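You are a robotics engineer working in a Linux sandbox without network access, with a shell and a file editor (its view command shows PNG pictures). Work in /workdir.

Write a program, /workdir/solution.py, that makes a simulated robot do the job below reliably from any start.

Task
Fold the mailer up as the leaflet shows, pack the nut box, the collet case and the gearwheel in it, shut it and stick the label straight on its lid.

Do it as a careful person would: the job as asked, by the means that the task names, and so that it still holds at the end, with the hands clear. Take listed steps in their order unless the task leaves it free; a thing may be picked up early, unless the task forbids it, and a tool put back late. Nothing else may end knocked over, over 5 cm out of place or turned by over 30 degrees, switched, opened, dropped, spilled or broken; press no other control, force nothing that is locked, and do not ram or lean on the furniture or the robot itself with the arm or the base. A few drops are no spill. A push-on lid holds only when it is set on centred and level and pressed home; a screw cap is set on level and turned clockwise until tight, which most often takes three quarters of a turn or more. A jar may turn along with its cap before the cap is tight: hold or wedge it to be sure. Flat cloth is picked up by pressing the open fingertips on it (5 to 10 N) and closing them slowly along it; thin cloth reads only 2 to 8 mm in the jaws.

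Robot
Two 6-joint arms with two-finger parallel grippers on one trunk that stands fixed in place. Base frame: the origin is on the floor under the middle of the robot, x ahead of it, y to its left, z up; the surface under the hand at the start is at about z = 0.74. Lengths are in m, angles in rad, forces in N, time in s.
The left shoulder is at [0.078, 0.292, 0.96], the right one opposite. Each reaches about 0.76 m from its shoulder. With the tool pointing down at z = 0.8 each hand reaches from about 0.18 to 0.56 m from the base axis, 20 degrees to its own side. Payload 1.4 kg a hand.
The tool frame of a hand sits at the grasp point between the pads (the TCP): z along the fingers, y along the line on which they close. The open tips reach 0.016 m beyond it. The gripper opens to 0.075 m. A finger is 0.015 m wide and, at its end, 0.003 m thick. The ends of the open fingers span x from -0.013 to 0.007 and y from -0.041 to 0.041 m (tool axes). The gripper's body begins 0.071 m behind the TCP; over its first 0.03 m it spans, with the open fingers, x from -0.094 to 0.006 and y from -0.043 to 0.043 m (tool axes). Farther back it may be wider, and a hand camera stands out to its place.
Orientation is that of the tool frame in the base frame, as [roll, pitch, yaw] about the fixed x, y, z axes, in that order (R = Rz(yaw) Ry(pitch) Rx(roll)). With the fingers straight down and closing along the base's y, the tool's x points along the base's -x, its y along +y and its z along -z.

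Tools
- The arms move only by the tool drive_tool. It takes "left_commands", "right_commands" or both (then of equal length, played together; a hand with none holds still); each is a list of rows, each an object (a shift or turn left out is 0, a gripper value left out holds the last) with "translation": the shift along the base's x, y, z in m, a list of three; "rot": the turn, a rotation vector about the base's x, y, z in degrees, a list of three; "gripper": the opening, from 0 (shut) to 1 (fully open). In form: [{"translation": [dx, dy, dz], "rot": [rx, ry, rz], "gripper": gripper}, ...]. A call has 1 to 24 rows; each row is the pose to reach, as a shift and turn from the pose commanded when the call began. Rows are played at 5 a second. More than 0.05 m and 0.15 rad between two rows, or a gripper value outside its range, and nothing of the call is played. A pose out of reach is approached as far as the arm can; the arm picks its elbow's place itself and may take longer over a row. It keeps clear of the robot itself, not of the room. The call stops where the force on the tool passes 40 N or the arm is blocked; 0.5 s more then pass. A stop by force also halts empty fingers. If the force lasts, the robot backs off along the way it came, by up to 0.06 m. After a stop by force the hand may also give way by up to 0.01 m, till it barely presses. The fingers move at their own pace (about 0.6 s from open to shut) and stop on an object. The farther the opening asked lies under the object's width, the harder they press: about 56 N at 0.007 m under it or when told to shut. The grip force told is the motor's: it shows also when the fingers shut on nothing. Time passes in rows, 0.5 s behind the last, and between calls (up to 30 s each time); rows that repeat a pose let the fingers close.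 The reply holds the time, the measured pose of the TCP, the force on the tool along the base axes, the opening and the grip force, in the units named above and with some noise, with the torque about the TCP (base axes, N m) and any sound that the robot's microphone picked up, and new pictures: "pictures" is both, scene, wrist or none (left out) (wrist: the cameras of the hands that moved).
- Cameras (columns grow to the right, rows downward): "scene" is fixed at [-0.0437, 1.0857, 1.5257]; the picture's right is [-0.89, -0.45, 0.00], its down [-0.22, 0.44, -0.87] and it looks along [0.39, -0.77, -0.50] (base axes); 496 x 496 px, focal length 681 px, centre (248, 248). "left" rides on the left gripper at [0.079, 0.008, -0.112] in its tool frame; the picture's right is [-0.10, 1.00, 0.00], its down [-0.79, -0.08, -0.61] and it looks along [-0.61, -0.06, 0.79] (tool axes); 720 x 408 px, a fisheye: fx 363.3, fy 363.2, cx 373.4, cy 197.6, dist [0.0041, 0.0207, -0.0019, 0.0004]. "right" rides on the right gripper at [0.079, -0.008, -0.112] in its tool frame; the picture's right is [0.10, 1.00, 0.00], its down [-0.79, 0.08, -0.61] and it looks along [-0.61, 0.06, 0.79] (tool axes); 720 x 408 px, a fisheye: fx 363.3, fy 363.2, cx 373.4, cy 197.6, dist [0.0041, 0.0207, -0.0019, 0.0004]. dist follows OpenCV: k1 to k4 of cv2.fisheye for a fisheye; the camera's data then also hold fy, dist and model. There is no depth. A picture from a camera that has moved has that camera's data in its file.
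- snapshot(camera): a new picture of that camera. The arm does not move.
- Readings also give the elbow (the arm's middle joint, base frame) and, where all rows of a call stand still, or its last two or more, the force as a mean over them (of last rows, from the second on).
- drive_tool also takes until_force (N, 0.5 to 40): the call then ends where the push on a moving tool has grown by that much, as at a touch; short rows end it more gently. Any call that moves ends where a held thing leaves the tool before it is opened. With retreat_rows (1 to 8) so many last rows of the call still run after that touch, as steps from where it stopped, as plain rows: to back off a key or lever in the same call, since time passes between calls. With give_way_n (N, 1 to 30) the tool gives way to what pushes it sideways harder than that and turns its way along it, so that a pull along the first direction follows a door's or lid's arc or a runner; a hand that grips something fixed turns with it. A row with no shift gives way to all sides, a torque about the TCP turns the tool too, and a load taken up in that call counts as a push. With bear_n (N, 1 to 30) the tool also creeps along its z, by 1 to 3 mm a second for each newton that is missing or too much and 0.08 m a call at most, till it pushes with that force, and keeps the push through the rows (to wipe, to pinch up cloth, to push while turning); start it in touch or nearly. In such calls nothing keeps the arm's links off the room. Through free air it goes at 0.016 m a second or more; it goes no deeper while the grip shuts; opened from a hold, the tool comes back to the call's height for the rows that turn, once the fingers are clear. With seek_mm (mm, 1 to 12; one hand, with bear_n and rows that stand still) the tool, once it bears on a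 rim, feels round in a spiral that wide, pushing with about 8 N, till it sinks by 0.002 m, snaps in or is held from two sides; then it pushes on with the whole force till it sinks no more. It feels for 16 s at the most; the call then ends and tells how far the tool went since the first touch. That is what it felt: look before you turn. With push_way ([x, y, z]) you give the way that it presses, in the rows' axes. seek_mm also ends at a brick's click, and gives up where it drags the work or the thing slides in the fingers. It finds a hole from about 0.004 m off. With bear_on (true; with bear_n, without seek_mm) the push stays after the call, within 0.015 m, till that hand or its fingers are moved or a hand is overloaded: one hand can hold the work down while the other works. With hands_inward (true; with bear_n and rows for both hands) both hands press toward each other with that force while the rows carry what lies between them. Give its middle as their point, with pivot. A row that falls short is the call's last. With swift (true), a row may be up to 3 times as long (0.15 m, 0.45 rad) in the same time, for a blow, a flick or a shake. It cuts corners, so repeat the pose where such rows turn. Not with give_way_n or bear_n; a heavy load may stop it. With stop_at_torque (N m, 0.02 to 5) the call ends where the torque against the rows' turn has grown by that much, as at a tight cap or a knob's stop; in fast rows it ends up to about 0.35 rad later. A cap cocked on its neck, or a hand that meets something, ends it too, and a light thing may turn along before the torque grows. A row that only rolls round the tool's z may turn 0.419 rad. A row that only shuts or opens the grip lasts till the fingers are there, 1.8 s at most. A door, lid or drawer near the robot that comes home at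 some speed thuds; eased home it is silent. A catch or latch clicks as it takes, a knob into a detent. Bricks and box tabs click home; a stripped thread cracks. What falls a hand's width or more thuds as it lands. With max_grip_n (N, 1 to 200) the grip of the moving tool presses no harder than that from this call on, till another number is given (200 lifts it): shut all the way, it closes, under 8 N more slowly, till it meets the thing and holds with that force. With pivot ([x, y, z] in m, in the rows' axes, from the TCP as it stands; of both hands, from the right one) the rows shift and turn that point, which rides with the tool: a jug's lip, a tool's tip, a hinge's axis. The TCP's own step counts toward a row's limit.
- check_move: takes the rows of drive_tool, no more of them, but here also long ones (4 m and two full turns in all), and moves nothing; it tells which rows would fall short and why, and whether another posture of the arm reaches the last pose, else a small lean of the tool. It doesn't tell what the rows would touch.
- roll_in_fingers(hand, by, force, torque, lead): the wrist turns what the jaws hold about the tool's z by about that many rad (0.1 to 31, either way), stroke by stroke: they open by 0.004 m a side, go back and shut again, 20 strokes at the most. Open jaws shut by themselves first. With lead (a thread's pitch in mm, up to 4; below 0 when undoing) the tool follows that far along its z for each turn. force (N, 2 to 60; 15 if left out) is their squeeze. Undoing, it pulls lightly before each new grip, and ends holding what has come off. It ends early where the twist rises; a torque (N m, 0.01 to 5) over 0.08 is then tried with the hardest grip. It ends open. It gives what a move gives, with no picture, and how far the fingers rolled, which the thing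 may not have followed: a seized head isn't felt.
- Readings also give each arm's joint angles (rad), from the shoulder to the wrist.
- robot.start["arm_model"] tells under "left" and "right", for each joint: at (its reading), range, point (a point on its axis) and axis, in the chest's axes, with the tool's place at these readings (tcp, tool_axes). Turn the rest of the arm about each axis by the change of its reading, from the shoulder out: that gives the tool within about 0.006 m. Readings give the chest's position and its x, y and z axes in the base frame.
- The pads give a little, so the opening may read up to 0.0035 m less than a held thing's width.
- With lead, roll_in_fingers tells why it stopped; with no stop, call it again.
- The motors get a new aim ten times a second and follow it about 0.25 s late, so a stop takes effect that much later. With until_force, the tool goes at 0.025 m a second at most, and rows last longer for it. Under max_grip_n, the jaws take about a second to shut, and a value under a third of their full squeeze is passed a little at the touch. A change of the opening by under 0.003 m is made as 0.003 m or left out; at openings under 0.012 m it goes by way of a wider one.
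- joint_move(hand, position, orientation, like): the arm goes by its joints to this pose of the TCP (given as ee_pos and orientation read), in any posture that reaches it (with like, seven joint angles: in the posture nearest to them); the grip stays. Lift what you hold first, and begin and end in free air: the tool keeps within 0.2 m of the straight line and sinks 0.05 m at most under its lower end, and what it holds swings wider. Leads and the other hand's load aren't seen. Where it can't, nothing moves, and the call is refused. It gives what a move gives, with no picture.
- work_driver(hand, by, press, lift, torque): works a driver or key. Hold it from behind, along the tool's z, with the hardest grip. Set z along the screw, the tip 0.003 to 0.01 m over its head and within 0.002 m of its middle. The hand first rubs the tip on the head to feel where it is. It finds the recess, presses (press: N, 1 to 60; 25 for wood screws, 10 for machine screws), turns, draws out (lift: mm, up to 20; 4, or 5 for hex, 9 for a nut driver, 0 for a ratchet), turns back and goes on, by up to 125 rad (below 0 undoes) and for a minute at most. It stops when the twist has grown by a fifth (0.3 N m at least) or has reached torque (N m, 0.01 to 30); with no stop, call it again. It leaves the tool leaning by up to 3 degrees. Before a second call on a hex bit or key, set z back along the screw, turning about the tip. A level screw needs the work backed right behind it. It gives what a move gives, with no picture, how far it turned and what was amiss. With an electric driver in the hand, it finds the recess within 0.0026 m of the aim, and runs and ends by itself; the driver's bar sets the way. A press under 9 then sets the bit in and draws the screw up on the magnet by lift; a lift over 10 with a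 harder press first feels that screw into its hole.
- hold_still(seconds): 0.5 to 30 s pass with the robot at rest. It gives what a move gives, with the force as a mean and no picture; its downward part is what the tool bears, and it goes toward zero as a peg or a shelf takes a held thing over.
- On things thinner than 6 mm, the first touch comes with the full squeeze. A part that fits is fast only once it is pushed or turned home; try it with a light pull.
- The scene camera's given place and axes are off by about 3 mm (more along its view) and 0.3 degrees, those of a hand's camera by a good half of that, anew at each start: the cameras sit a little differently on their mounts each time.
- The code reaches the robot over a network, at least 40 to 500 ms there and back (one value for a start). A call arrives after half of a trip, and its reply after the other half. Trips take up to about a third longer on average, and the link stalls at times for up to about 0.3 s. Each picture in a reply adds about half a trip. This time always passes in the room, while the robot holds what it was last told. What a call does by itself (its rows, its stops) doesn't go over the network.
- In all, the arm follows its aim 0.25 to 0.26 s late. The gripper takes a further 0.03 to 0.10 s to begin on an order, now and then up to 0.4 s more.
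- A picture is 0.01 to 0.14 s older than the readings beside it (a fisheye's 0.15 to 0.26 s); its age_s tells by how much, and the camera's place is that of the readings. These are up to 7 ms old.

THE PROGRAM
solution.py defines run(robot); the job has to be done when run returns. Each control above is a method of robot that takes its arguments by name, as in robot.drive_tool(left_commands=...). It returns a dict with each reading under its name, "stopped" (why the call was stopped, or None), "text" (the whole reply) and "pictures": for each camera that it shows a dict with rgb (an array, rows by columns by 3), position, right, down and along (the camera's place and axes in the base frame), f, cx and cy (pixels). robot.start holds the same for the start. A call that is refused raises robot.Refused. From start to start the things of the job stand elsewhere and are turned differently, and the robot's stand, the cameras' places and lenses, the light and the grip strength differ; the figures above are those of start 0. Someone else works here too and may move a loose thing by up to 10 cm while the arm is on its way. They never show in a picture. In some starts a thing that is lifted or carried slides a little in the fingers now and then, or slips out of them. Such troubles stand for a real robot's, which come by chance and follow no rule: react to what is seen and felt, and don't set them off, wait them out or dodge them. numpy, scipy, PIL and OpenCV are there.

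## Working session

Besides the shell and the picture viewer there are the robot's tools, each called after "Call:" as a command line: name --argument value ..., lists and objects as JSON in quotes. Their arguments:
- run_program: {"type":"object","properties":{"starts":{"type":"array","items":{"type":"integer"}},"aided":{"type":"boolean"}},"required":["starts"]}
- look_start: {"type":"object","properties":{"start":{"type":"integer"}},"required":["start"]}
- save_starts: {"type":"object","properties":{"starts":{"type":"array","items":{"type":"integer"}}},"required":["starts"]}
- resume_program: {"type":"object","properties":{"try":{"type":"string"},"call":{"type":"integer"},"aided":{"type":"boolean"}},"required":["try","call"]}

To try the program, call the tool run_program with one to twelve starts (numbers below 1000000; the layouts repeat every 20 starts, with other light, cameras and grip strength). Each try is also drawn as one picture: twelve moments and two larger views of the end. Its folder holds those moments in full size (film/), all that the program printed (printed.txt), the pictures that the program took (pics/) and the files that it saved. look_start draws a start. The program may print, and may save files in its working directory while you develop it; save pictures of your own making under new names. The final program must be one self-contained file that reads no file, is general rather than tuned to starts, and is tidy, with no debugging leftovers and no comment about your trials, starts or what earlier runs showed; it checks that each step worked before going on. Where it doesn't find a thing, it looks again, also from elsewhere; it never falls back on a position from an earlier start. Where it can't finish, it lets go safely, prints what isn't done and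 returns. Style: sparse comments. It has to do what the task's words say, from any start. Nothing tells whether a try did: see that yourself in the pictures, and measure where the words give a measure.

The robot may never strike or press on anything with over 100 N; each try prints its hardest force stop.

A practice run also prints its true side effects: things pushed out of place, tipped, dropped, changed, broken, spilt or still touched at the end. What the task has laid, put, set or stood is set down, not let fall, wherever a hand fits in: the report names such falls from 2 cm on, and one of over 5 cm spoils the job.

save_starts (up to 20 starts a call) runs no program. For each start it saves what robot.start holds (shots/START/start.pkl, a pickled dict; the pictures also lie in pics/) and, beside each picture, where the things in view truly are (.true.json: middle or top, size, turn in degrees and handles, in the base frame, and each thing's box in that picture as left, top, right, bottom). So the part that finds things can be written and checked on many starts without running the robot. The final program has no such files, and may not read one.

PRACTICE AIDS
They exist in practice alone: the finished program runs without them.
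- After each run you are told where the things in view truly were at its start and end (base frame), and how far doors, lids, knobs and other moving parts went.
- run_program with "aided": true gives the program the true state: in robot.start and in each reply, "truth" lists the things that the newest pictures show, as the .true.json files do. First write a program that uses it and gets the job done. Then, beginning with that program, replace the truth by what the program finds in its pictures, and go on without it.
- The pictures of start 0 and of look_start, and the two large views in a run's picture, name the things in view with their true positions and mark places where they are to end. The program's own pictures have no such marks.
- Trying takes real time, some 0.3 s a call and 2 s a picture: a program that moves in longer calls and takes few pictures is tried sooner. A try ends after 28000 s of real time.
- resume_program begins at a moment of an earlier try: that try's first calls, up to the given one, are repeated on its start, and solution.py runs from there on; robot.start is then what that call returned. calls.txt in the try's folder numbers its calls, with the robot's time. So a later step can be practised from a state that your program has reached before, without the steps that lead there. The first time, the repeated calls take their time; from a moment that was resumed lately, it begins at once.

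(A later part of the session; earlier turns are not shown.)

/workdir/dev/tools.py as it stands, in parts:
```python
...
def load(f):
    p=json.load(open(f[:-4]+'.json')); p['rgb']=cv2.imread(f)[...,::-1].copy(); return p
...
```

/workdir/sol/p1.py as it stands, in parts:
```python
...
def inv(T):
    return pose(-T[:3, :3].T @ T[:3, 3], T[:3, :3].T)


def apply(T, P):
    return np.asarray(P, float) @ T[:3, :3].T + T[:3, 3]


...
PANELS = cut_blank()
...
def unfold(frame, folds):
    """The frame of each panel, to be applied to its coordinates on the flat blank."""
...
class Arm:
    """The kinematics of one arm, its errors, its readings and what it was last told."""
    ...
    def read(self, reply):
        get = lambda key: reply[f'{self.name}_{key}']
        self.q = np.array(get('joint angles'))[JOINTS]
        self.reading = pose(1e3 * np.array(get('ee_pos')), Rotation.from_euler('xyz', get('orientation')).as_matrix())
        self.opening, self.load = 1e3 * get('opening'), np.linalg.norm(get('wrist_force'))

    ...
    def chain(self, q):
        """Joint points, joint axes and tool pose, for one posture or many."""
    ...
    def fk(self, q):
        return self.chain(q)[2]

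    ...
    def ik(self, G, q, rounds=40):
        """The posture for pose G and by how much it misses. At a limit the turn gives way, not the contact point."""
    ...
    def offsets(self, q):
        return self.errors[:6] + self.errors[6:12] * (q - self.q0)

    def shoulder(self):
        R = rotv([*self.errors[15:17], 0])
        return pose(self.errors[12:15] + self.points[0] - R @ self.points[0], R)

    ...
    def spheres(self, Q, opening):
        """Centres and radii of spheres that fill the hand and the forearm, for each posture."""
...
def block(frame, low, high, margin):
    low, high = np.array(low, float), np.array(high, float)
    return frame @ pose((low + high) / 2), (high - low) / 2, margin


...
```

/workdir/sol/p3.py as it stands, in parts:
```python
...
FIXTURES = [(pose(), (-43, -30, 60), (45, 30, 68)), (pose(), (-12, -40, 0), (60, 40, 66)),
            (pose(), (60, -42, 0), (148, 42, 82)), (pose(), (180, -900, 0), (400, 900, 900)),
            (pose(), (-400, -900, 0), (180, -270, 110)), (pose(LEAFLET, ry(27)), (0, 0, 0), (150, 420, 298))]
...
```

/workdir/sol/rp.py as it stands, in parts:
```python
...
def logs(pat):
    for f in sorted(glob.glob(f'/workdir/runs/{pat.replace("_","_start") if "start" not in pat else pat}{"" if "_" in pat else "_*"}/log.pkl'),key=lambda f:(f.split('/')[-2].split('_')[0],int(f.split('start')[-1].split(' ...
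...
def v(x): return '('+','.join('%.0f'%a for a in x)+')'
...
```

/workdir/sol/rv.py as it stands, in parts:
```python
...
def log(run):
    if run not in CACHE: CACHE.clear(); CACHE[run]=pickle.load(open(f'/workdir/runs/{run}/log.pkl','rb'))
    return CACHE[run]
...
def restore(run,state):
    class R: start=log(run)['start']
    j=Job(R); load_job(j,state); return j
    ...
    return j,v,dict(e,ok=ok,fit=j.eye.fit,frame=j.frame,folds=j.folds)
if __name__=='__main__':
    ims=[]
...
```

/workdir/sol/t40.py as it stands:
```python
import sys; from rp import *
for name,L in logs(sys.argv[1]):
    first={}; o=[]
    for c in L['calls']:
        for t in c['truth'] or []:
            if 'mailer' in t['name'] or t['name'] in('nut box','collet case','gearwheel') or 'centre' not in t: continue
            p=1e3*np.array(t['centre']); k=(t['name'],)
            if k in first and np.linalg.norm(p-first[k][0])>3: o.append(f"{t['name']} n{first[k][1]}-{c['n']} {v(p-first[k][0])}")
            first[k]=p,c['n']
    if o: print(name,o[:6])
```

```bash
cd /workdir/sol; sed -n '/^class Body/,$p' p1.py; python3 rp.py 121_22 c 508 518; python3 - <<'E'
import pickle,numpy as np
np.set_printoptions(precision=2,suppress=True,linewidth=200)
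for r,n in(('121_start22',514),('121_start35',525)):
    L=pickle.load(open(f'/workdir/runs/{r}/log.pkl','rb'))
    print([a['trouble'] for a in L['acts'] if a['trouble'] and 'reach' in a['trouble']])
    for c in L['calls']:
        if n-2<=c['n']<=n: print(c['n'],c['arms']['r']['q'])
print([j['range'] for j in L['start']['arm_model']['right']['joints']] if 'joints' in L['start']['arm_model']['right'] else L['start']['arm_model']['right'].keys())
E
```

```text
class Body:
    """Plays paths of true tool poses, with forces, on the two arms."""

    def __init__(self, robot):
        self.robot = robot
        self.left, self.right = self.arms = Arm('left', robot.start), Arm('right', robot.start)
        self.left.other, self.right.other = self.right, self.left
        self.clicks = 0

    def call(self, tool, **arguments):
        try:
            reply = getattr(self.robot, tool)(**arguments)
        except self.robot.Refused as refusal:
            raise Trouble(str(refusal)) from None
        if 'left_ee_pos' in reply:
            for arm in self.arms:
                arm.read(reply)
        self.clicks += bool(re.search(r'heard.*click', reply['text']))
        return reply

    def wait(self, seconds):
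        self.call('hold_still', seconds=seconds)

    def move(self, plans, step=30, turn=7, hold=0, **options):
        """Each plan is (poses, force, opening); force and opening are one value or a list with one for each pose.

        A single force is reached gradually, at the end of the move.
        """
        ways = {arm: [arm.goal] + plan[0] for arm, plan in plans.items()}
        marks = []
        for i in range(len(next(iter(ways.values()))) - 1):
            n = max(row_count(way[i], way[i + 1], step, turn) for way in ways.values())
            marks += [(i, k / n) for k in range(1, n + 1)]
        marks += marks[-1:] * hold
        rows, last = [], {arm: arm.command for arm in plans}
        q, start = {arm: arm.q for arm in plans}, {arm: arm.force for arm in plans}
        for k, (i, u) in enumerate(marks):
            row = {}
            for arm, (_, force, opening) in plans.items():
                listed = lambda v: v[min(max(i - 1, 0), len(v) - 1)] * (1 - u) + v[min(i, len(v) - 1)] * u
                if np.ndim(force) == 2:
                    arm.force = listed(force)
                elif force is not None:
                    arm.force = start[arm] + (force - start[arm]) * (k + 1) / len(marks)
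                arm.goal = between(ways[arm][i], ways[arm][i + 1], u)
                command, q[arm] = arm.command_for(arm.goal, q[arm], arm.force)
                row[arm] = command, listed(opening) if np.ndim(opening) else opening
            rows += self.rows_to(last, row, 45, 8)
            last = {arm: row[arm][0] for arm in plans}
        self.play(rows, options)

    @staticmethod
    def rows_to(poses, row, step, turn):
        n = max(row_count(poses[arm], row[arm][0], step, turn) for arm in row)
        return [{arm: (between(poses[arm], T, k / n), opening) for arm, (T, opening) in row.items()}
                for k in range(1, n + 1)]

    def play(self, rows, options, tries=4):
        while rows:
            commands = {}
            for arm in rows[0]:
                commands[arm.name + '_commands'] = listed = []
                for T, opening in (row[arm] for row in rows[:24]):
                    listed.append({'translation': ((T[:3, 3] - arm.command[:3, 3]) / 1e3).tolist(),
                                   'rot': np.degrees(logr(T[:3, :3] @ arm.command[:3, :3].T)).tolist()})
                    if opening is not None:
                        listed[-1]['gripper'] = float(np.clip(opening / 75, 0, 1))
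                arm.command = T
            reply = self.call('drive_tool', **commands, **options)
            why = reply['stopped'] or ''
            if 'left the tool' in why and tries:
                idle = {arm: (arm.command, None) for arm in self.arms}
                rows = [{**idle, **row} for row in rows[int(re.findall(r'\d+', why)[0]) - 1:]]
                for arm in self.arms:
                    arm.command, arm.in_step = arm.reading, False
                rows[:1] = self.rows_to({arm: arm.command for arm in self.arms}, rows[0], 20, 4)
                tries -= 1
                continue
            short = re.search(r'^(left|right) hand.*', reply['text'], re.M)
            if why or short:
                for arm in self.arms:
                    arm.forget()
                raise Trouble(why or short[0])
            rows = rows[24:]

    def get_in_step(self, arm):
        """In free air, make the robot's aim exactly the one that is kept here."""
        if not arm.in_step:
            like = np.zeros(7)
            like[JOINTS] = arm.q
            with suppress(Trouble):
                self.call('joint_move', hand=arm.name, position=(arm.command[:3, 3] / 1e3).tolist(), like=like.tolist(),
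                          orientation=Rotation.from_matrix(arm.command[:3, :3]).as_euler('xyz').tolist())
                arm.in_step = True

    def intrusion(self, arm, Q, opening, blocks):
        """How far the arm reaches into the margins round the blocks and the other arm, for each posture."""
        centres, radii = arm.spheres(np.atleast_2d(Q), opening)
        frames, half, margin = map(np.array, zip(*blocks))
        P = centres.reshape(-1, 3)
        out = np.abs((P - frames[:, None, :3, 3]) @ frames[:, :3, :3]) - half[:, None]
        distance = np.sqrt((np.maximum(out, 0) ** 2).sum(2)) + np.minimum(out.max(2), 0) - margin[:, None]
        others, sizes = arm.other.spheres([arm.other.q + arm.other.offsets(arm.other.q)], arm.other.opening)
        nearest = np.minimum(distance.min(0), (cdist(P, others[0]) - sizes - 20).min(1))
        return (radii - nearest.reshape(len(centres), -1)).max(1)

    def route(self, arm, G, opening, blocks):
        """Postures that lead to pose G and keep clear of things."""
        first = arm.ik(arm.goal, arm.q)[0]
        last, miss = arm.posture(G)
        if miss > 15:
            raise Trouble(f'a pose is out of reach of the {arm.name} hand')
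        at_start, at_end = self.intrusion(arm, [first, last], opening, blocks)

        def judge(vias):
            stops = [first, *vias, last]
            Q = np.vstack([np.linspace(a, b, 2 + int(np.abs(b - a) @ [16, 16, 14, 10, 8, 5]))[:-1]
                           for a, b in zip(stops, stops[1:])] + [last])
            run = np.r_[0, np.cumsum(np.linalg.norm(np.diff(Q, axis=0) * [400, 400, 350, 250, 200, 120], axis=1))]
            allowed = np.maximum(0, np.maximum(at_start - run / 4, at_end - (run[-1] - run) / 4))
            excess = np.maximum(0, self.intrusion(arm, Q, opening, blocks) - allowed)
            return (excess ** 2).sum() + run[-1] / 30, excess.max(), vias, Q

        best = judge(np.linspace(first, last, 4)[1:3])
        if best[1] > 2:
            backs = (0, 0), (50, 20), (20, 80), (70, 130)
            outs, ins = ([arm.ik(back(T, *b), q, 15)[0] for b in backs] for T, q in ((arm.goal, first), (G, last)))
            best = min([best] + [judge(np.array([a, b])) for a in outs for b in ins], key=lambda found: found[0])
        random = np.random.default_rng(0)
        for k in range(250):
            if best[1] < 3:
                break
            shift = random.normal(size=(2, 6)) * (random.random((2, 6)) < 0.5) * (0.08, 0.3)[k % 2]
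            best = min(best, judge(np.clip(best[2] + shift, *arm.limits.T)), key=lambda found: found[0])
        return list(arm.fk(best[3][1:-1])) + [G], best[1]
== 121_start22 finished t2200
508 1369 fold_side:1700.latch:1749  l(-24,82,76) lag(-1,2,5) z71.0 f(0,0,0) o30  
509 1370 fold_side:1700.latch:1750  l(-51,82,140) lag(2,-2,10) z129.7 f(0,0,0) o30  
510 1371 travel:972.get_in_step:384 join  
511 1377 look:1014.travel:976  l(-50,130,172) lag(1,-1,2) z169.9 f(0,0,0) o0  
512 1377 look:1015.snap:986 snap M(24,3,-0,1)  
513 1378 pack:1758.release:1041  r(-35,-78,68) lag(-7,3,-4) z72.0 f(0,0,0) o9  
514 1380 pack:1758.release:1043  r(-35,-78,68) lag(-9,2,-5) z72.8 f(0,0,0) o32  
515 1380  snap M(16,1,2,0) Rw7 
516 1382 start_afresh:1242.back_off:1056  r(-26,-80,73) lag(1,0,0) z72.4 f(0,0,0) o44  
517 1384 start_afresh:1242.back_off:1057  r(-57,-79,136) lag(14,-1,12) z124.0 f(0,0,0) o44  
518 1385 travel:972.get_in_step:384 join  
["right hand out of reach, approached as far as the arm can: row 1 (row 1: the arm can't take that pose from this posture; short by 0.0 m and 0.052 rad) @pack:1758.release:1043 n514"]
512 [-0.1   0.36  2.66 -0.66  1.57 -0.01]
513 [-0.1   0.34  2.67 -0.67  1.55 -0.  ]
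514 [-0.1   0.34  2.67 -0.68  1.55  0.  ]
["right hand out of reach, approached as far as the arm can: row 1 (row 1: the arm can't take that pose from this posture; short by 0.0 m and 0.052 rad) @pack:1758.release:1043 n525"]
523 [ 0.16  0.37  2.6  -0.6   1.7   0.12]
524 [ 0.16  0.36  2.61 -0.63  1.7   0.12]
525 [ 0.15  0.35  2.61 -0.63  1.7   0.12]
dict_keys(['at', 'range', 'point', 'axis', 'slides', 'tcp', 'tool_axes'])
```

```bash
cd /workdir/sol; export OMP_NUM_THREADS=1 OPENBLAS_NUM_THREADS=1; sed -n '/^def hand_parts/,/^class Body/p' p1.py; python3 rp.py 121_25 c 447 456
```

```text
def hand_parts(opening):
    """Spheres (x, y, z, radius) in the tool frame: two fingers and the rest of the hand."""
    return [(FINGER + [0, opening / 2, 0, 0]) * [1, s, 1, 1] for s in (1, -1)] + [PALM]


class Arm:
    """The kinematics of one arm, its errors, its readings and what it was last told."""

    def __init__(self, name, start):
        model, chest = start['arm_model'][name], np.array(start['chest position'])
        self.name, self.side = name, 1 if name == 'left' else -1
        self.q0, self.limits = np.array(model['at'])[JOINTS], np.array(model['range'])[JOINTS] + [0.08, -0.08]
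        self.limits[2, 0] = 0.4  # a straight elbow misreads forces
        self.points = 1e3 * (np.array(model['point'])[JOINTS] + chest)
        self.axes = np.array(model['axis'])[JOINTS]
        self.axes /= np.linalg.norm(self.axes, axis=1)[:, None]
        self.cross = np.cross(np.eye(3), self.axes[:, None])
        self.tool = pose(1e3 * (model['tcp'] + chest), Rotation.from_matrix(np.transpose(model['tool_axes'])).as_matrix())
        self.errors = np.zeros(len(ARM_DOUBT))
        self.contact = TIP
        self.cast = np.full(3, 4.7)
        self.read(start)
        self.forget()
        self.in_step = True

    def read(self, reply):
        get = lambda key: reply[f'{self.name}_{key}']
        self.q = np.array(get('joint angles'))[JOINTS]
        self.reading = pose(1e3 * np.array(get('ee_pos')), Rotation.from_euler('xyz', get('orientation')).as_matrix())
        self.opening, self.load = 1e3 * get('opening'), np.linalg.norm(get('wrist_force'))

    def forget(self):
        """After a stop the arm stands where it is, and its aim is not exactly known."""
        self.command, self.goal, self.force, self.torque = self.reading, self.pose(), np.zeros(3), np.zeros(3)
        self.in_step = False

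    def chain(self, q):
        """Joint points, joint axes and tool pose, for one posture or many."""
        a = (np.asarray(q) - self.q0)[..., None, None]
        T = np.zeros(a.shape[:-2] + (4, 4))
        T[..., :3, :3] = np.eye(3) + np.sin(a) * self.cross + (1 - np.cos(a)) * (self.cross @ self.cross)
        T[..., :3, 3] = self.points - (T[..., :3, :3] @ self.points[..., None])[..., 0]
        T[..., 3, 3] = 1
        for i in range(1, 6):
            T[..., i, :, :] = T[..., i - 1, :, :] @ T[..., i, :, :]
        R = T[..., :3, :3]
        return ((R @ self.points[..., None])[..., 0] + T[..., :3, 3], (R @ self.axes[..., None])[..., 0],
                T[..., 5, :, :] @ self.tool)

    def fk(self, q):
        return self.chain(q)[2]

    def jacobian(self, q):
        """The tool pose, and how each joint shifts the contact point and turns the tool."""
        points, axes, T = self.chain(q)
        return T, np.vstack([np.cross(axes, apply(T, self.contact) - points).T, axes.T])

    def ik(self, G, q, rounds=40):
        """The posture for pose G and by how much it misses. At a limit the turn gives way, not the contact point."""
        for _ in range(rounds):
            T, J = self.jacobian(q)
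            J[3:] *= TURN_WEIGHT
            miss = np.r_[apply(G - T, self.contact), TURN_WEIGHT * cv2.Rodrigues(G[:3, :3] @ T[:3, :3].T)[0].ravel()]
            for _ in range(3):
                dq = np.linalg.solve(J.T @ J + (3 + 5 * np.linalg.norm(miss)) * np.eye(6), J.T @ miss)
                barred = (q <= self.limits[:, 0]) & (dq < 0) | (q >= self.limits[:, 1]) & (dq > 0)
                if not barred.any():
                    break
                J[:, barred] = 0
            if np.abs(dq).max() < 1e-4:
                break
            q = np.clip(q + dq / max(1, np.abs(dq).max() / 0.4), *self.limits.T)
        return q, np.linalg.norm(miss)

    def posture(self, G):
        return min((self.ik(G, q) for q in (self.q, self.q0)), key=lambda found: round(found[1]))

    def offsets(self, q):
        return self.errors[:6] + self.errors[6:12] * (q - self.q0)

    def shoulder(self):
        R = rotv([*self.errors[15:17], 0])
        return pose(self.errors[12:15] + self.points[0] - R @ self.points[0], R)

    def corrected(self, q, reading):
        return self.shoulder() @ self.fk(q + self.offsets(q)) @ inv(self.fk(q)) @ reading

    def pose(self):
        return self.corrected(self.q, self.reading)

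    def lag(self):
        return apply(self.goal, self.contact) - apply(self.pose(), self.contact)

    def command_for(self, G, q, force):
        """The pose to ask for, so that the soft arm truly is at G while it pushes with this force."""
        G = inv(self.shoulder()) @ G
        for _ in range(4):
            q, miss = self.ik(G, q)
            if miss > 15:
                raise Trouble(f'a pose is out of reach of the {self.name} hand')
            bend = self.jacobian(q)[1].T @ np.r_[force, self.torque] / STIFFNESS
            asked = np.clip(q - self.offsets(q) + bend, *(self.limits + [-0.06, 0.06]).T)
            centres, radii = self.spheres([q, asked], 50)
            beyond = centres[..., ::2] - TRUNK
            depth = (radii + 4 - np.linalg.norm(np.maximum(beyond, 0), axis=2) - np.minimum(beyond.max(2), 0)).max()
            if depth < 0.5:
                break
            point, R = apply(G, self.contact), ry(min(depth / 2, 6))  # lean away from the trunk
            G = pose(point - R @ point, R) @ G
        return self.fk(asked), q

    def spheres(self, Q, opening):
        """Centres and radii of spheres that fill the hand and the forearm, for each posture."""
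        points, _, T = self.chain(Q)
        hand = np.vstack(hand_parts(opening))
        centres = hand[:, :3] @ T[:, :3, :3].transpose(0, 2, 1) + T[:, None, :3, 3]
        u = np.array([0, 0.3, 0.6, 0.9])[:, None]
        return (np.concatenate([centres, points[:, 3:4] * (1 - u) + points[:, 2:3] * u], 1),
                np.r_[hand[:, 3], [48] * len(u)])


def block(frame, low, high, margin):
    low, high = np.array(low, float), np.array(high, float)
    return frame @ pose((low + high) / 2), (high - low) / 2, margin


class Body:
== 121_start25 finished t2101
447 1184 look:1014.travel:976  l(-50,130,172) lag(0,-1,2) z169.8 f(0,0,0) o0  
448 1184 look:1015.snap:986 snap M(-0,-3,3,0) Rw6 Lt5 
449 1190 roll_over:1716.travel:976  l(-17,117,133) lag(-4,19,3) z130.4 f(0,0,0) o72  
450 1194 roll_over:1716.travel:976  l(-17,117,133) lag(1,1,1) z131.9 f(0,0,0) o72  
451 1195 fold_side:1699.roll_over:1717  l(1,100,91) lag(2,-2,0) z91.2 f(0,0,0) o72  
452 1198 fold_side:1699.roll_over:1722  l(8,86,83) lag(0,-1,4) z79.2 f(0,0,-0) o48  
453 1201 fold_side:1699.roll_over:1722  l(8,39,71) lag(1,-4,3) z67.9 f(-0,-1,-0) o48  
454 1204 fold_side:1699.roll_over:1722  l(8,46,49) lag(-1,-3,-4) z52.3 f(0,-1,-1) o37  stopped in row 8 (right hand): the force on the tool passed its limit at 40 N (the readings are from after the stop) (forearm on the other arm); the commanded pose is now the measured one
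455 1204  snap M(1,1,1,0) Li124 Lt8 
456 1206 start_afresh:1242.back_off:1056  l(9,50,52) lag(0,1,0) z52.1 f(0,0,0) o49  
```

```bash
cd /workdir/sol; export OMP_NUM_THREADS=1 OPENBLAS_NUM_THREADS=1; grep -n "^FINGER\b\|^PALM\|^FINGER =" -A7 p1.py | head -24; cat > t50.py <<'E'
# least clearance between the arms, by measured joints, and the holder's load
import sys
from rp import *
for name,L in logs(sys.argv[1]):
    l,r=Arm('left',L['start']),Arm('right',L['start']); res={}
    for c in L['calls']:
        a,b=c['arms']['l'],c['arms']['r']
        (P,p),(Q,q)=l.spheres([a['q']],a['opening']),r.spheres([b['q']],b['opening'])
        P=P[0].copy(); Q=Q[0].copy()
        for arm,X,s in((l,P,a),(r,Q,b)):
            C=s['pose']@inv(arm.fk(s['q'])); X[:-4]=apply(C,X[:-4])
        d=cdist(P,Q)-p[:,None]-q; i,j=np.unravel_index(d.argmin(),d.shape)
        w=[x.split(':')[0] for x in c['where']]; k='.'.join(w[:2] if w[:1]==['fold_side'] else w[:1])
        if d.min()<res.get(k,(99,))[0]: res[k]=(d.min(),c['n'],i,j,c['moved'])
    print(name[4:],' '.join(f"{k.replace('fold_side.','')}:{d:.0f}@{n}[{i},{j}]" for k,(d,n,i,j,m) in res.items() if d<float(sys.argv[2])))
print(len(p))
E
python3 t50.py 121 12; python3 rv.py 121_25:455
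```

```text
160:FINGER = np.array([(-3, 2, 12, 5), (0, 3, 0, 5), (-16, 3, 0, 5)] + [(x, 5, -20, 6) for x in (-2, -19, -36)]
161-                  + [(x, 8, -38, 8) for x in (-4, -32, -60)] + [(x, 15, -53, 14) for x in (-8, -46, -84)], float)
162:PALM = np.array([(x, y, -71, 15) for x in (-81, -55, -30, -5) for y in (-31, 0, 31)]
163-                + [(-44, 0, z, 36) for z in (-115, -155)] + [(-44, 0, z, 50) for z in (-205, -265)]
164-                + [(15, 0, -126, 13), (42, 0, -126, 13), (83, 0, -119, 27)], float)
165-
166-
167-def hand_parts(opening):
168-    """Spheres (x, y, z, radius) in the tool frame: two fingers and the rest of the hand."""
169-    return [(FINGER + [0, opening / 2, 0, 0]) * [1, s, 1, 1] for s in (1, -1)] + [PALM]
start22 
start23 
start24 
start25 
start26 
start8 
start29 
start31 
start32 
start35 
start37 
start38 
47
```

View /workdir/v/a.png

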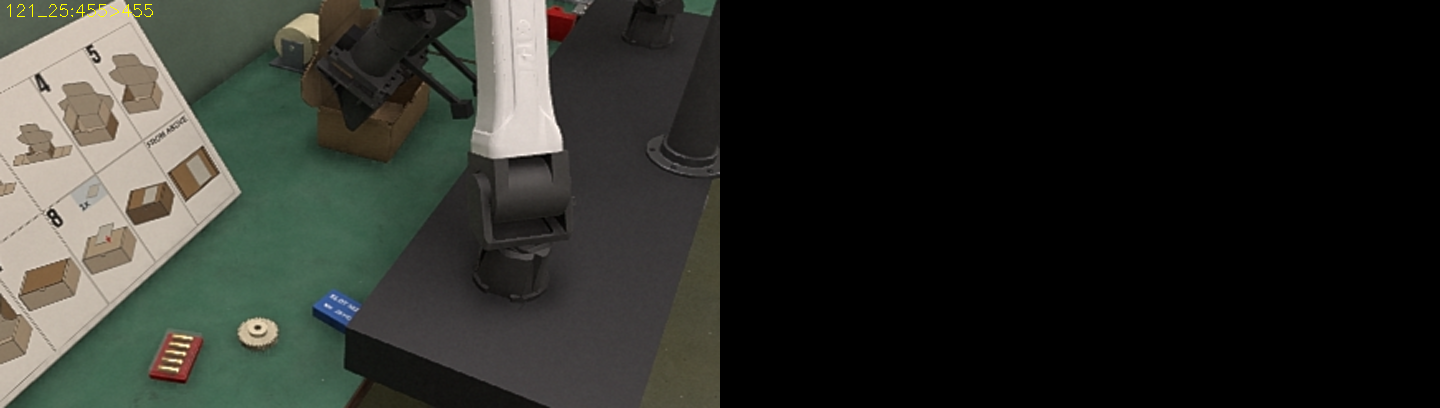

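```bash
cd /workdir/sol; export OMP_NUM_THREADS=1 OPENBLAS_NUM_THREADS=1; python3 t50.py 121 45; python3 - <<'E'
import pickle,numpy as np,glob
np.set_printoptions(precision=1,suppress=True,linewidth=200)
L=pickle.load(open(f'/workdir/runs/121_start25/log.pkl','rb'))
for c in L['calls']:
    if 446<=c['n']<=455: print(c['n'],c['arms']['r']['felt'],c['arms']['r']['force'],c['arms']['l']['felt'],c['arms']['r']['pose'][:3,3])
for f in sorted(glob.glob('/workdir/runs/1[12]*/log.pkl')):
    L=pickle.load(open(f,'rb'))
    for c in L['calls']:
        if c['stopped'] and 'other arm' in c['stopped']: print(f[14:-8],c['n'],c['where'][-2:],c['stopped'][:32],c['stopped'][-90:-46])
E
```

```text
start22 raise_front:38@112[11,23] raise_back:37@157[23,9] roll_over:41@494[39,44] shut_lid:23@735[24,11] stick_label:30@778[14,0]
start23 raise_front:40@77[11,23] raise_back:35@125[23,9] roll_over:42@292[23,9] shut_lid:26@617[24,11] stick_label:29@666[14,0]
start24 raise_front:38@108[11,23] raise_back:35@152[23,9] roll_over:43@328[23,9] shut_lid:24@669[24,11] stick_label:28@720[14,0]
start25 raise_front:33@90[11,23] raise_back:36@138[23,9] roll_over:40@310[23,9] shut_lid:24@703[24,11] stick_label:27@751[14,0]
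start26 raise_front:39@89[11,23] raise_back:38@138[23,9] roll_over:43@311[23,9] shut_lid:24@615[24,11] stick_label:29@665[14,0]
start8 raise_front:38@107[11,23] raise_back:35@153[23,9] roll_over:42@329[23,9] shut_lid:27@656[24,11] stick_label:30@708[14,0]
start29 raise_front:40@91[11,23] raise_back:34@139[23,9] roll_over:43@305[23,9] shut_lid:24@629[24,11] stick_label:27@681[14,0]
start31 raise_front:35@88[11,23] raise_back:38@139[23,9] roll_over:45@307[23,9] shut_lid:26@624[24,11] stick_label:29@676[14,0]
start32 raise_front:31@103[11,23] raise_back:36@151[23,9] roll_over:42@336[23,9] shut_lid:25@664[24,11] stick_label:27@712[14,0]
start35 raise_front:35@122[11,23] raise_back:36@169[23,9] roll_over:40@341[23,9] :41@343[23,9] start_afresh:32@344[23,9] shut_lid:22@710[24,11] stick_label:28@761[14,0]
start37 raise_front:35@110[11,23] raise_back:38@158[23,9] roll_over:44@336[23,9] shut_lid:23@695[24,11] stick_label:29@740[14,0]
start38 raise_front:39@108[11,23] raise_back:36@152[23,9] roll_over:44@327[23,9] shut_lid:23@651[24,11] stick_label:29@703[14,0]
47
446 [-4.3, -1.3, 25.0] [  2.    0.1 -20. ] [-0.1, 0.7, -0.7] [ 383.8 -130.2  762.8]
447 [-4.0, -1.1, 25.2] [  2.    0.1 -20. ] [-0.4, 0.6, -0.9] [ 383.9 -130.1  762.8]
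448 None [  2.    0.1 -20. ] None [ 383.9 -130.1  762.8]
449 [-5.7, -1.9, 26.2] [  2.    0.1 -20. ] [-0.4, -0.5, -0.5] [ 383.9 -130.1  762.8]
450 [-3.7, -1.9, 25.9] [  2.    0.1 -20. ] [-1.4, 0.1, -0.4] [ 384.1 -130.4  762.9]
451 [-4.2, -0.5, 25.3] [  2.    0.1 -20. ] [-0.8, 0.6, 1.4] [ 384.1 -130.4  762.9]
452 [-3.7, -1.0, 25.5] [  2.    0.1 -20. ] [-0.1, -1.1, 1.9] [ 384.1 -130.4  762.9]
453 [-4.2, -0.9, 24.8] [  2.    0.1 -20. ] [0.3, 2.4, 0.5] [ 384.2 -130.4  763. ]
454 [-0.1, -0.2, 0.1] [  2.    0.1 -20. ] [-0.1, 0.4, -0.7] [ 387.2 -126.5  766.1]
455 None [0. 0. 0.] None [ 387.2 -126.5  766.1]
121_start25 454 ['fold_side:1699', 'roll_over:1722'] stopped in row 8 (right hand): t rom after the stop) (forearm on the other ar
```

```bash
cd /workdir/sol; export OMP_NUM_THREADS=1 OPENBLAS_NUM_THREADS=1; cat > t51.py <<'E'
import sys
from rp import *
def segs(arm,q):
    P,_,T=arm.chain(q); u=np.linspace(0,1,11)[:,None]
    return {'upper':P[1]*(1-u)+P[2]*u,'fore':P[2]*(1-u)+P[3]*u,'wrist':P[3]*(1-u)+P[4]*u,'hand':P[4]*(1-u)+apply(T,[-44,0,-71])*u,'cam':apply(T,np.array([0,0,-126])*(1-u)+np.array([90,0,-119])*u)}
for name,L in logs(sys.argv[1]):
    l,r=Arm('left',L['start']),Arm('right',L['start']); best={}
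    for c in L['calls']:
        if any('roll_over' in w for w in c['where']) and c['moved']==['l']:
            a,b=c['arms']['l'],c['arms']['r']
            q=l.ik(l.fk(a['q'])@inv(a['pose'])@a['goal'],a['q'])[0]
            A,B=segs(l,q),segs(r,b['q'])
            for k in A:
                for m in B:
                    d=cdist(A[k],B[m]); i,j=np.unravel_index(d.argmin(),d.shape)
                    if d.min()<best.get((k,m),(999,))[0]: best[k,m]=(d.min(),c['n'],i,j)
            fr=c['frame']; qr=b['q']
    print(name[4:],v(fr[:2,3]),np.round(qr,2),' '.join(f'{k}{i}-{m}{j}:{d:.0f}@{n}' for (k,m),(d,n,i,j) in sorted(best.items(),key=lambda x:x[1][0])[:3]))
E
python3 t51.py 121
```

```text
start22 (364,-253) [-0.1  0.3  2.7 -0.7  1.6 -0. ] wrist10-wrist7:114@494 hand0-wrist7:114@494 hand1-hand0:115@494
start23 (374,-103) [ 0.4  0.4  2.5 -0.4  1.9  0.3] hand3-wrist10:107@431 hand3-hand0:107@431 wrist10-wrist10:110@431
start24 (373,-177) [ 0.2  0.4  2.6 -0.6  1.7  0.1] hand1-wrist10:102@477 hand1-hand0:102@477 wrist10-wrist10:103@477
start25 (355,-41) [ 0.6  0.5  2.4 -0.2  1.9  0.5] hand1-wrist10:99@454 hand1-hand0:99@454 wrist10-wrist10:100@454
start26 (384,-47) [ 0.6  0.5  2.3 -0.3  1.9  0.4] hand1-wrist10:112@431 hand1-hand0:112@431 wrist10-wrist10:112@431
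start8 (375,-137) [ 0.3  0.4  2.5 -0.4  1.8  0.2] hand4-wrist9:104@467 hand4-hand0:104@467 wrist10-wrist6:107@468
start29 (380,-82) [ 0.5  0.5  2.4 -0.4  1.9  0.3] hand1-wrist10:102@445 hand1-hand0:102@445 wrist10-wrist10:103@445
start31 (377,-113) [ 0.4  0.4  2.5 -0.4  1.8  0.3] hand1-wrist10:107@449 hand1-hand0:107@449 wrist10-wrist10:107@449
start32 (375,-24) [ 0.7  0.5  2.3 -0.2  2.   0.5] hand2-wrist10:93@476 hand2-hand0:93@476 wrist10-wrist10:94@477
start35 (371,-181) [ 0.2  0.4  2.6 -0.6  1.7  0.1] hand2-wrist10:106@506 hand2-hand0:106@506 wrist10-wrist9:107@506
start37 (363,-200) [ 0.1  0.3  2.7 -0.6  1.7  0. ] wrist10-wrist9:99@482 hand0-wrist9:99@482 wrist10-hand0:99@482
start38 (377,-162) [ 0.2  0.4  2.6 -0.5  1.8  0.1] wrist10-wrist10:108@467 wrist10-hand0:108@467 hand0-wrist10:108@467
```

```bash
cd /workdir/sol; export OMP_NUM_THREADS=1 OPENBLAS_NUM_THREADS=1; cat > t51.py <<'E'
import sys
src=open('rv.py').read(); exec(src[:src.index("if __name__")])
for name,L in rp.logs(sys.argv[1]):
    o=[]
    for c in L['calls']:
        if any('roll_over' in w for w in c['where'][-1:]) and c['moved']==['l']:
            j=restore(name,[s for s in L['sees'] if s['n']<c['n']][-1]['before']); l,r=j.arms
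            a,b=c['arms']['l'],c['arms']['r']; l.contact=a['contact']
            qg=l.ik(inv(l.shoulder())@a['goal'],a['q'])[0]; ds=[]
            for q in (qg,a['q']+l.offsets(a['q'])):
                (P,p),(Q,s)=l.spheres([q],a['opening']),r.spheres([b['q']+r.offsets(b['q'])],b['opening'])
                d=cdist(apply(l.shoulder(),P[0]),apply(r.shoulder(),Q[0]))-p[:,None]-s; i,k=np.unravel_index(d.argmin(),d.shape); ds.append(f'{d.min():.0f}')
            o.append(f"{c['n']}:{'/'.join(ds)}[{i},{k}]")
    print(name[4:],*o[2:])
P,_,T=l.chain(l.q0); print(apply(inv(T),P))
E
python3 t51.py 121
```

```text
start22 493:70/74[13,32] 494:42/43[39,44] 495:46/46[39,44]
start23 430:72/77[13,32] 431:47/48[38,39] 432:51/52[38,39]
start24 476:70/75[13,32] 477:46/47[38,39] 478:50/50[39,39]
start25 453:73/78[13,32] 454:44/52[38,39] 498:135/135[12,32] 499:123/124[12,32] 500:73/77[12,32] 501:45/48[38,39] 502:50/49[38,39]
start26 430:72/76[13,32] 431:46/47[38,39] 432:50/51[38,39]
start8 466:73/77[13,32] 467:47/49[38,39] 468:51/52[38,39]
start29 444:72/77[13,32] 445:48/48[38,39] 446:52/51[38,39]
start31 448:73/77[13,32] 449:47/49[38,39] 450:52/52[39,39]
start32 475:72/76[12,32] 476:46/47[38,39] 477:50/50[38,39]
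start35 505:71/77[13,32] 506:47/50[38,39] 507:52/52[39,39]
start37 481:71/75[13,32] 482:46/48[38,39] 483:50/50[39,39]
start38 466:71/75[13,32] 467:45/47[38,39] 468:49/50[39,39]
[[ 251.5  183.4   48. ]
 [ 234.8  172.9    7. ]
 [ 170.8  132.1 -245.8]
 [ -43.8   -0.3 -240.3]
 [ -77.6  -20.7 -166.3]
 [ -44.    -0.  -131. ]]
```

```bash
cd /workdir/sol; export OMP_NUM_THREADS=1 OPENBLAS_NUM_THREADS=1; cat > t52.py <<'E'
import sys
from rp import *
for name,L in logs(sys.argv[1]):
    o=[]
    for c in L['calls']:
        if any('roll_over' in w for w in c['where'][-1:]) and c['moved']==['l']:
            a,b=c['arms']['l'],c['arms']['r']; o.append(f"{c['n']} R{v(b['felt'])} L{v(a['felt'])} q{np.round(a['q'][3:]*57.3).astype(int)}")
    print(name[4:],' | '.join(o[-3:]))
E
python3 t52.py 121; ls /workdir/runs/121_start25/; grep -n "^ *45[345]" /workdir/runs/121_start25/calls.txt | cut -c1-300
```

```text
start22 493 R(-1,1,22) L(2,-3,-1) q[ 17 105  57] | 494 R(-1,-0,20) L(2,-0,1) q[ 55 116  54] | 495 R(-1,-1,22) L(-4,7,1) q[ 51 117  54]
start23 430 R(-2,0,24) L(-0,2,0) q[ -3 101  57] | 431 R(-2,-0,25) L(1,1,1) q[ 21 115  55] | 432 R(-2,0,24) L(-1,1,1) q[ 19 115  55]
start24 476 R(-3,1,22) L(-0,1,0) q[  7 104  58] | 477 R(-2,0,21) L(-0,1,-1) q[ 36 115  56] | 478 R(-0,1,21) L(1,0,0) q[ 33 116  56]
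start25 500 R(-8,-1,21) L(-0,1,-1) q[-9 98 43] | 501 R(-9,-0,23) L(-1,3,1) q[ 13 113  41] | 502 R(-6,-1,20) L(0,1,2) q[ 11 114  41]
start26 430 R(-2,0,19) L(-0,2,-0) q[-5 95 44] | 431 R(-1,0,18) L(-2,1,2) q[ 16 110  42] | 432 R(-1,1,18) L(-0,1,2) q[ 14 110  41]
start8 466 R(-2,0,24) L(-0,2,1) q[ -1 104  55] | 467 R(-1,1,25) L(-0,2,0) q[ 25 116  54] | 468 R(-1,1,25) L(0,0,2) q[ 24 117  53]
start29 444 R(-2,-1,21) L(0,2,-0) q[ -3 102  48] | 445 R(-2,1,21) L(-3,3,-0) q[ 21 117  46] | 446 R(-2,1,22) L(-1,2,1) q[ 18 117  46]
start31 448 R(-2,0,24) L(-1,2,-1) q[ -1 100  51] | 449 R(-3,1,23) L(-1,2,0) q[ 28 114  49] | 450 R(-2,1,24) L(-0,1,2) q[ 25 115  49]
start32 475 R(-2,-0,20) L(-0,2,-0) q[-15  91  45] | 476 R(-1,0,20) L(0,1,1) q[ 14 112  43] | 477 R(-1,-0,20) L(0,-1,2) q[ 11 112  42]
start35 505 R(-2,0,21) L(1,1,-1) q[  5 105  58] | 506 R(-1,0,21) L(-0,2,1) q[ 34 115  56] | 507 R(-1,-1,21) L(-2,3,0) q[ 31 116  56]
start37 481 R(-2,-0,24) L(0,2,0) q[ 10 109  59] | 482 R(-2,0,23) L(0,1,0) q[ 45 120  57] | 483 R(-2,1,23) L(-0,1,0) q[ 41 121  57]
start38 466 R(-2,0,24) L(-1,3,-0) q[  6 104  58] | 467 R(-2,-1,23) L(0,0,1) q[ 38 117  56] | 468 R(-2,1,22) L(-1,2,2) q[ 35 118  56]
calls.txt
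film
film.png
log.pkl
pics
printed.txt
solution.py
453:453 1201.4 s drive_tool
454:454 1203.5 s drive_tool
455:455 1203.7 s snapshot
```

```bash
cd /workdir/sol; export OMP_NUM_THREADS=1 OPENBLAS_NUM_THREADS=1; python3 t40.py 121 | cut -c1-400; python3 rp.py 121_22 a 0 3;  python3 rp.py 121_35 a 4 6; grep -n "^FIXTURES" -B2 -A8 p3.py
```

```text
121_start22 ['leaflet n131-373 (17,7,0)', 'label n758-759 (0,0,4)', 'label n759-760 (-51,1,26)', 'label n762-763 (6,88,19)', 'label n763-764 (-2,12,4)', 'label n764-765 (-16,62,-13)']
121_start23 ['label n640-641 (0,0,4)', 'label n641-642 (-51,1,30)', 'label n644-645 (-11,75,-18)', 'label n645-646 (-40,73,39)', 'label n646-647 (-15,62,-11)', 'label n654-655 (-2,2,-39)']
121_start24 ['label n692-693 (0,0,4)', 'label n693-694 (-50,2,28)', 'label n696-697 (-7,64,-5)', 'label n697-698 (-33,71,28)', 'label n698-699 (-16,65,-13)', 'label n707-708 (-4,1,-38)']
121_start25 ['label n727-728 (0,0,4)', 'label n728-729 (-51,-1,27)', 'label n731-732 (-10,94,16)', 'label n732-733 (-3,13,9)', 'label n733-734 (-19,63,-17)', 'label n738-739 (-2,0,-35)']
121_start26 ['label n638-639 (0,0,4)', 'label n639-640 (-52,2,29)', 'label n642-643 (-40,83,-10)', 'label n643-644 (-80,74,21)', 'label n644-645 (-26,16,12)', 'label n645-646 (-16,61,-12)']
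121_start8 ['label n680-681 (0,0,4)', 'label n681-682 (-51,1,30)', 'label n684-685 (-11,63,-9)', 'label n685-686 (-41,71,22)', 'label n686-687 (-17,16,11)', 'label n687-688 (-14,62,-13)']
121_start29 ['label n653-654 (0,0,4)', 'label n654-655 (-51,3,30)', 'label n657-658 (-32,75,-11)', 'label n658-659 (-63,69,26)', 'label n659-660 (-11,7,6)', 'label n660-661 (-15,64,-13)']
121_start31 ['label n648-649 (0,0,4)', 'label n649-650 (-49,1,30)', 'label n652-653 (-24,66,-5)', 'label n653-654 (-57,70,17)', 'label n654-655 (-31,25,10)', 'label n655-656 (-16,61,-12)']
121_start32 ['label n689-690 (0,0,4)', 'label n690-691 (-51,2,29)', 'label n693-694 (-34,110,5)', 'label n694-695 (-22,37,21)', 'label n695-696 (-18,62,-16)', 'label n699-700 (-1,1,-37)']
121_start35 ['label n733-734 (0,0,4)', 'label n734-735 (-50,2,29)', 'label n737-738 (-3,70,0)', 'label n738-739 (-25,59,20)', 'label n739-740 (-18,63,-12)', 'label n748-749 (-2,1,-38)']
121_start37 ['leaflet n67-520 (3,1,0)', 'label n718-719 (0,0,5)', 'label n719-720 (-51,-1,29)', 'label n722-723 (1,68,7)', 'label n723-724 (-11,40,16)', 'label n724-725 (-19,61,-12)']
121_start38 ['label n674-675 (0,0,4)', 'label n675-676 (-51,2,28)', 'label n678-679 (-15,67,-3)', 'label n679-680 (-46,72,23)', 'label n680-681 (-8,8,4)', 'label n681-682 (-16,63,-13)']
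== 121_start22 finished t2200
0@0  | 1@22  | 2@36 Rfe12^27 front12^30 | 2@95 Rfe-11 front87^146 Lfe-12 | 3@116 Rw12^31 | 3@152 back41^81 Rw-0 | 3@179 Rbe-11 back142 Lbe-3 Rw15
== 121_start35 finished t2258
4@210 back73 Rbe147 | 5@243 front80 Rfe79^134 Rbe87 | 6@254 front85 back84 | 6@273 Rt15 Ri44 | 6@289 front79 Rt25 Ri154 | 6@307 Ro52 Ri93 | 6@321 Rfe90 Ro90 | 6@335 front85 Rfe92^158 Ro52^91 Rt9 Ri93^110 !!the inner wall does not go down @fold_side:1699.roll_over:1724 n342 | 6@355 
12-# The bench as it lies round the dispenser: front edge, foot of the leaflet, and the blocks to keep clear of.
13-BENCH_EDGE, LEAFLET = -320, np.array([-25, 365, 0])
14:FIXTURES = [(pose(), (-43, -30, 60), (45, 30, 68)), (pose(), (-12, -40, 0), (60, 40, 66)),
15-            (pose(), (60, -42, 0), (148, 42, 82)), (pose(), (180, -900, 0), (400, 900, 900)),
16-            (pose(), (-400, -900, 0), (180, -270, 110)), (pose(LEAFLET, ry(27)), (0, 0, 0), (150, 420, 298))]
17-# Where the fingertips stand for a look at the mailer: x, y, z, inward yaw and pitch.
18-STANDS = [(-50, 130, 170, 0, 10), (-20, 170, 170, 65, 20), (-30, 60, 250, 0, 0), (-90, 150, 130, 35, 15)]
19-
20-
21-class Edge:
22-    """Poses that put a finger on the free edge of a panel, which leaves its hinge toward an azimuth."""
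```

```bash
cd /workdir/sol; export OMP_NUM_THREADS=1 OPENBLAS_NUM_THREADS=1; cat > t53.py <<'E'
import sys
src=open('rv.py').read(); exec(src[:src.index("if __name__")])
for name,L in rp.logs(sys.argv[1]):
    res={}; last=None
    for c in L['calls']:
        ss=[s for s in L['sees'] if s['n']<c['n']]
        if not ss or ss[-1]['before']['job']['bench'] is None: continue
        if last is not ss[-1]: last=ss[-1]; j=restore(name,last['before']); B=block(j.bench@FIXTURES[-1][0],*FIXTURES[-1][1:],0)
        l=j.left; a=c['arms']['l']; P,r=l.spheres([a['q']+l.offsets(a['q'])],a['opening']); P=apply(l.shoulder(),P[0])
        def dist(P):
            out=np.abs(apply(inv(B[0]),P))-B[1]; return np.linalg.norm(np.maximum(out,0),axis=1)+np.minimum(out.max(1),0)
        d=dist(P)-r; k='.'.join(w.split(':')[0] for w in c['where'][:2])
        if d.min()<res.get(k,(99,))[0]: res[k]=(d.min(),c['n'],d.argmin())
        if c['n']==last['n']+1:
            for pn,T in unfold(last['frame'],last['folds']).items():
                d=dist(apply(T,np.c_[PANELS[pn][3],np.zeros(len(PANELS[pn][3]))])).min()
                if d<res.get(pn,(99,))[0]: res[pn]=(d,c['n'],0)
    print(name[4:],' '.join(f'{k}:{d:.0f}@{n}[{i}]' for k,(d,n,i) in res.items() if d<float(sys.argv[2])))
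E
python3 t53.py 121 15; python3 - <<'E'
import pickle
L=pickle.load(open('/workdir/runs/121_start22/log.pkl','rb'))
print([(c['n'],[round(1e3*x) for x in t['centre']],t['yaw']) for c in L['calls'] for t in c['truth'] or [] if t['name']=='leaflet' and 100<c['n']<400])
E
```

```text
start22 back:2@356[0] lid:14@234[0] flap:-3@18[0] left back ear:1@234[0] left wing:-8@52[0] base:3@356[0] left outer:2@356[0] left top:7@260[0] left inner:7@260[0] fold_ear.travel:9@397[32] fold_ear:3@382[38] fold_side.pry:7@426[11] fold_flap:9@640[42] fold_flap.pinch:10@639[42] fold_flap.fold_in:8@646[42] fold_flap.release:9@656[42] fold_wing.fold_in:5@674[26]
start23 left back ear:3@82[0] left wing:-8@82[0]
start24 left wing:12@148[0]
start25 left back ear:11@15[0] left wing:6@97[0]
start26 left back ear:7@18[0] left wing:6@8[0]
start8 left wing:1@76[0]
start29 left wing:13@96[0]
start31 left wing:14@96[0]
start32 left wing:10@145[0]
start35 left wing:2@32[0]
start37 left back ear:9@119[0] left wing:-10@8[0] fold_wing.fold_in:7@636[26]
start38 flap:11@9[0] left wing:7@113[0]
[(131, [499, 211, 873], -91.0), (373, [516, 218, 873], -87.0)]
```

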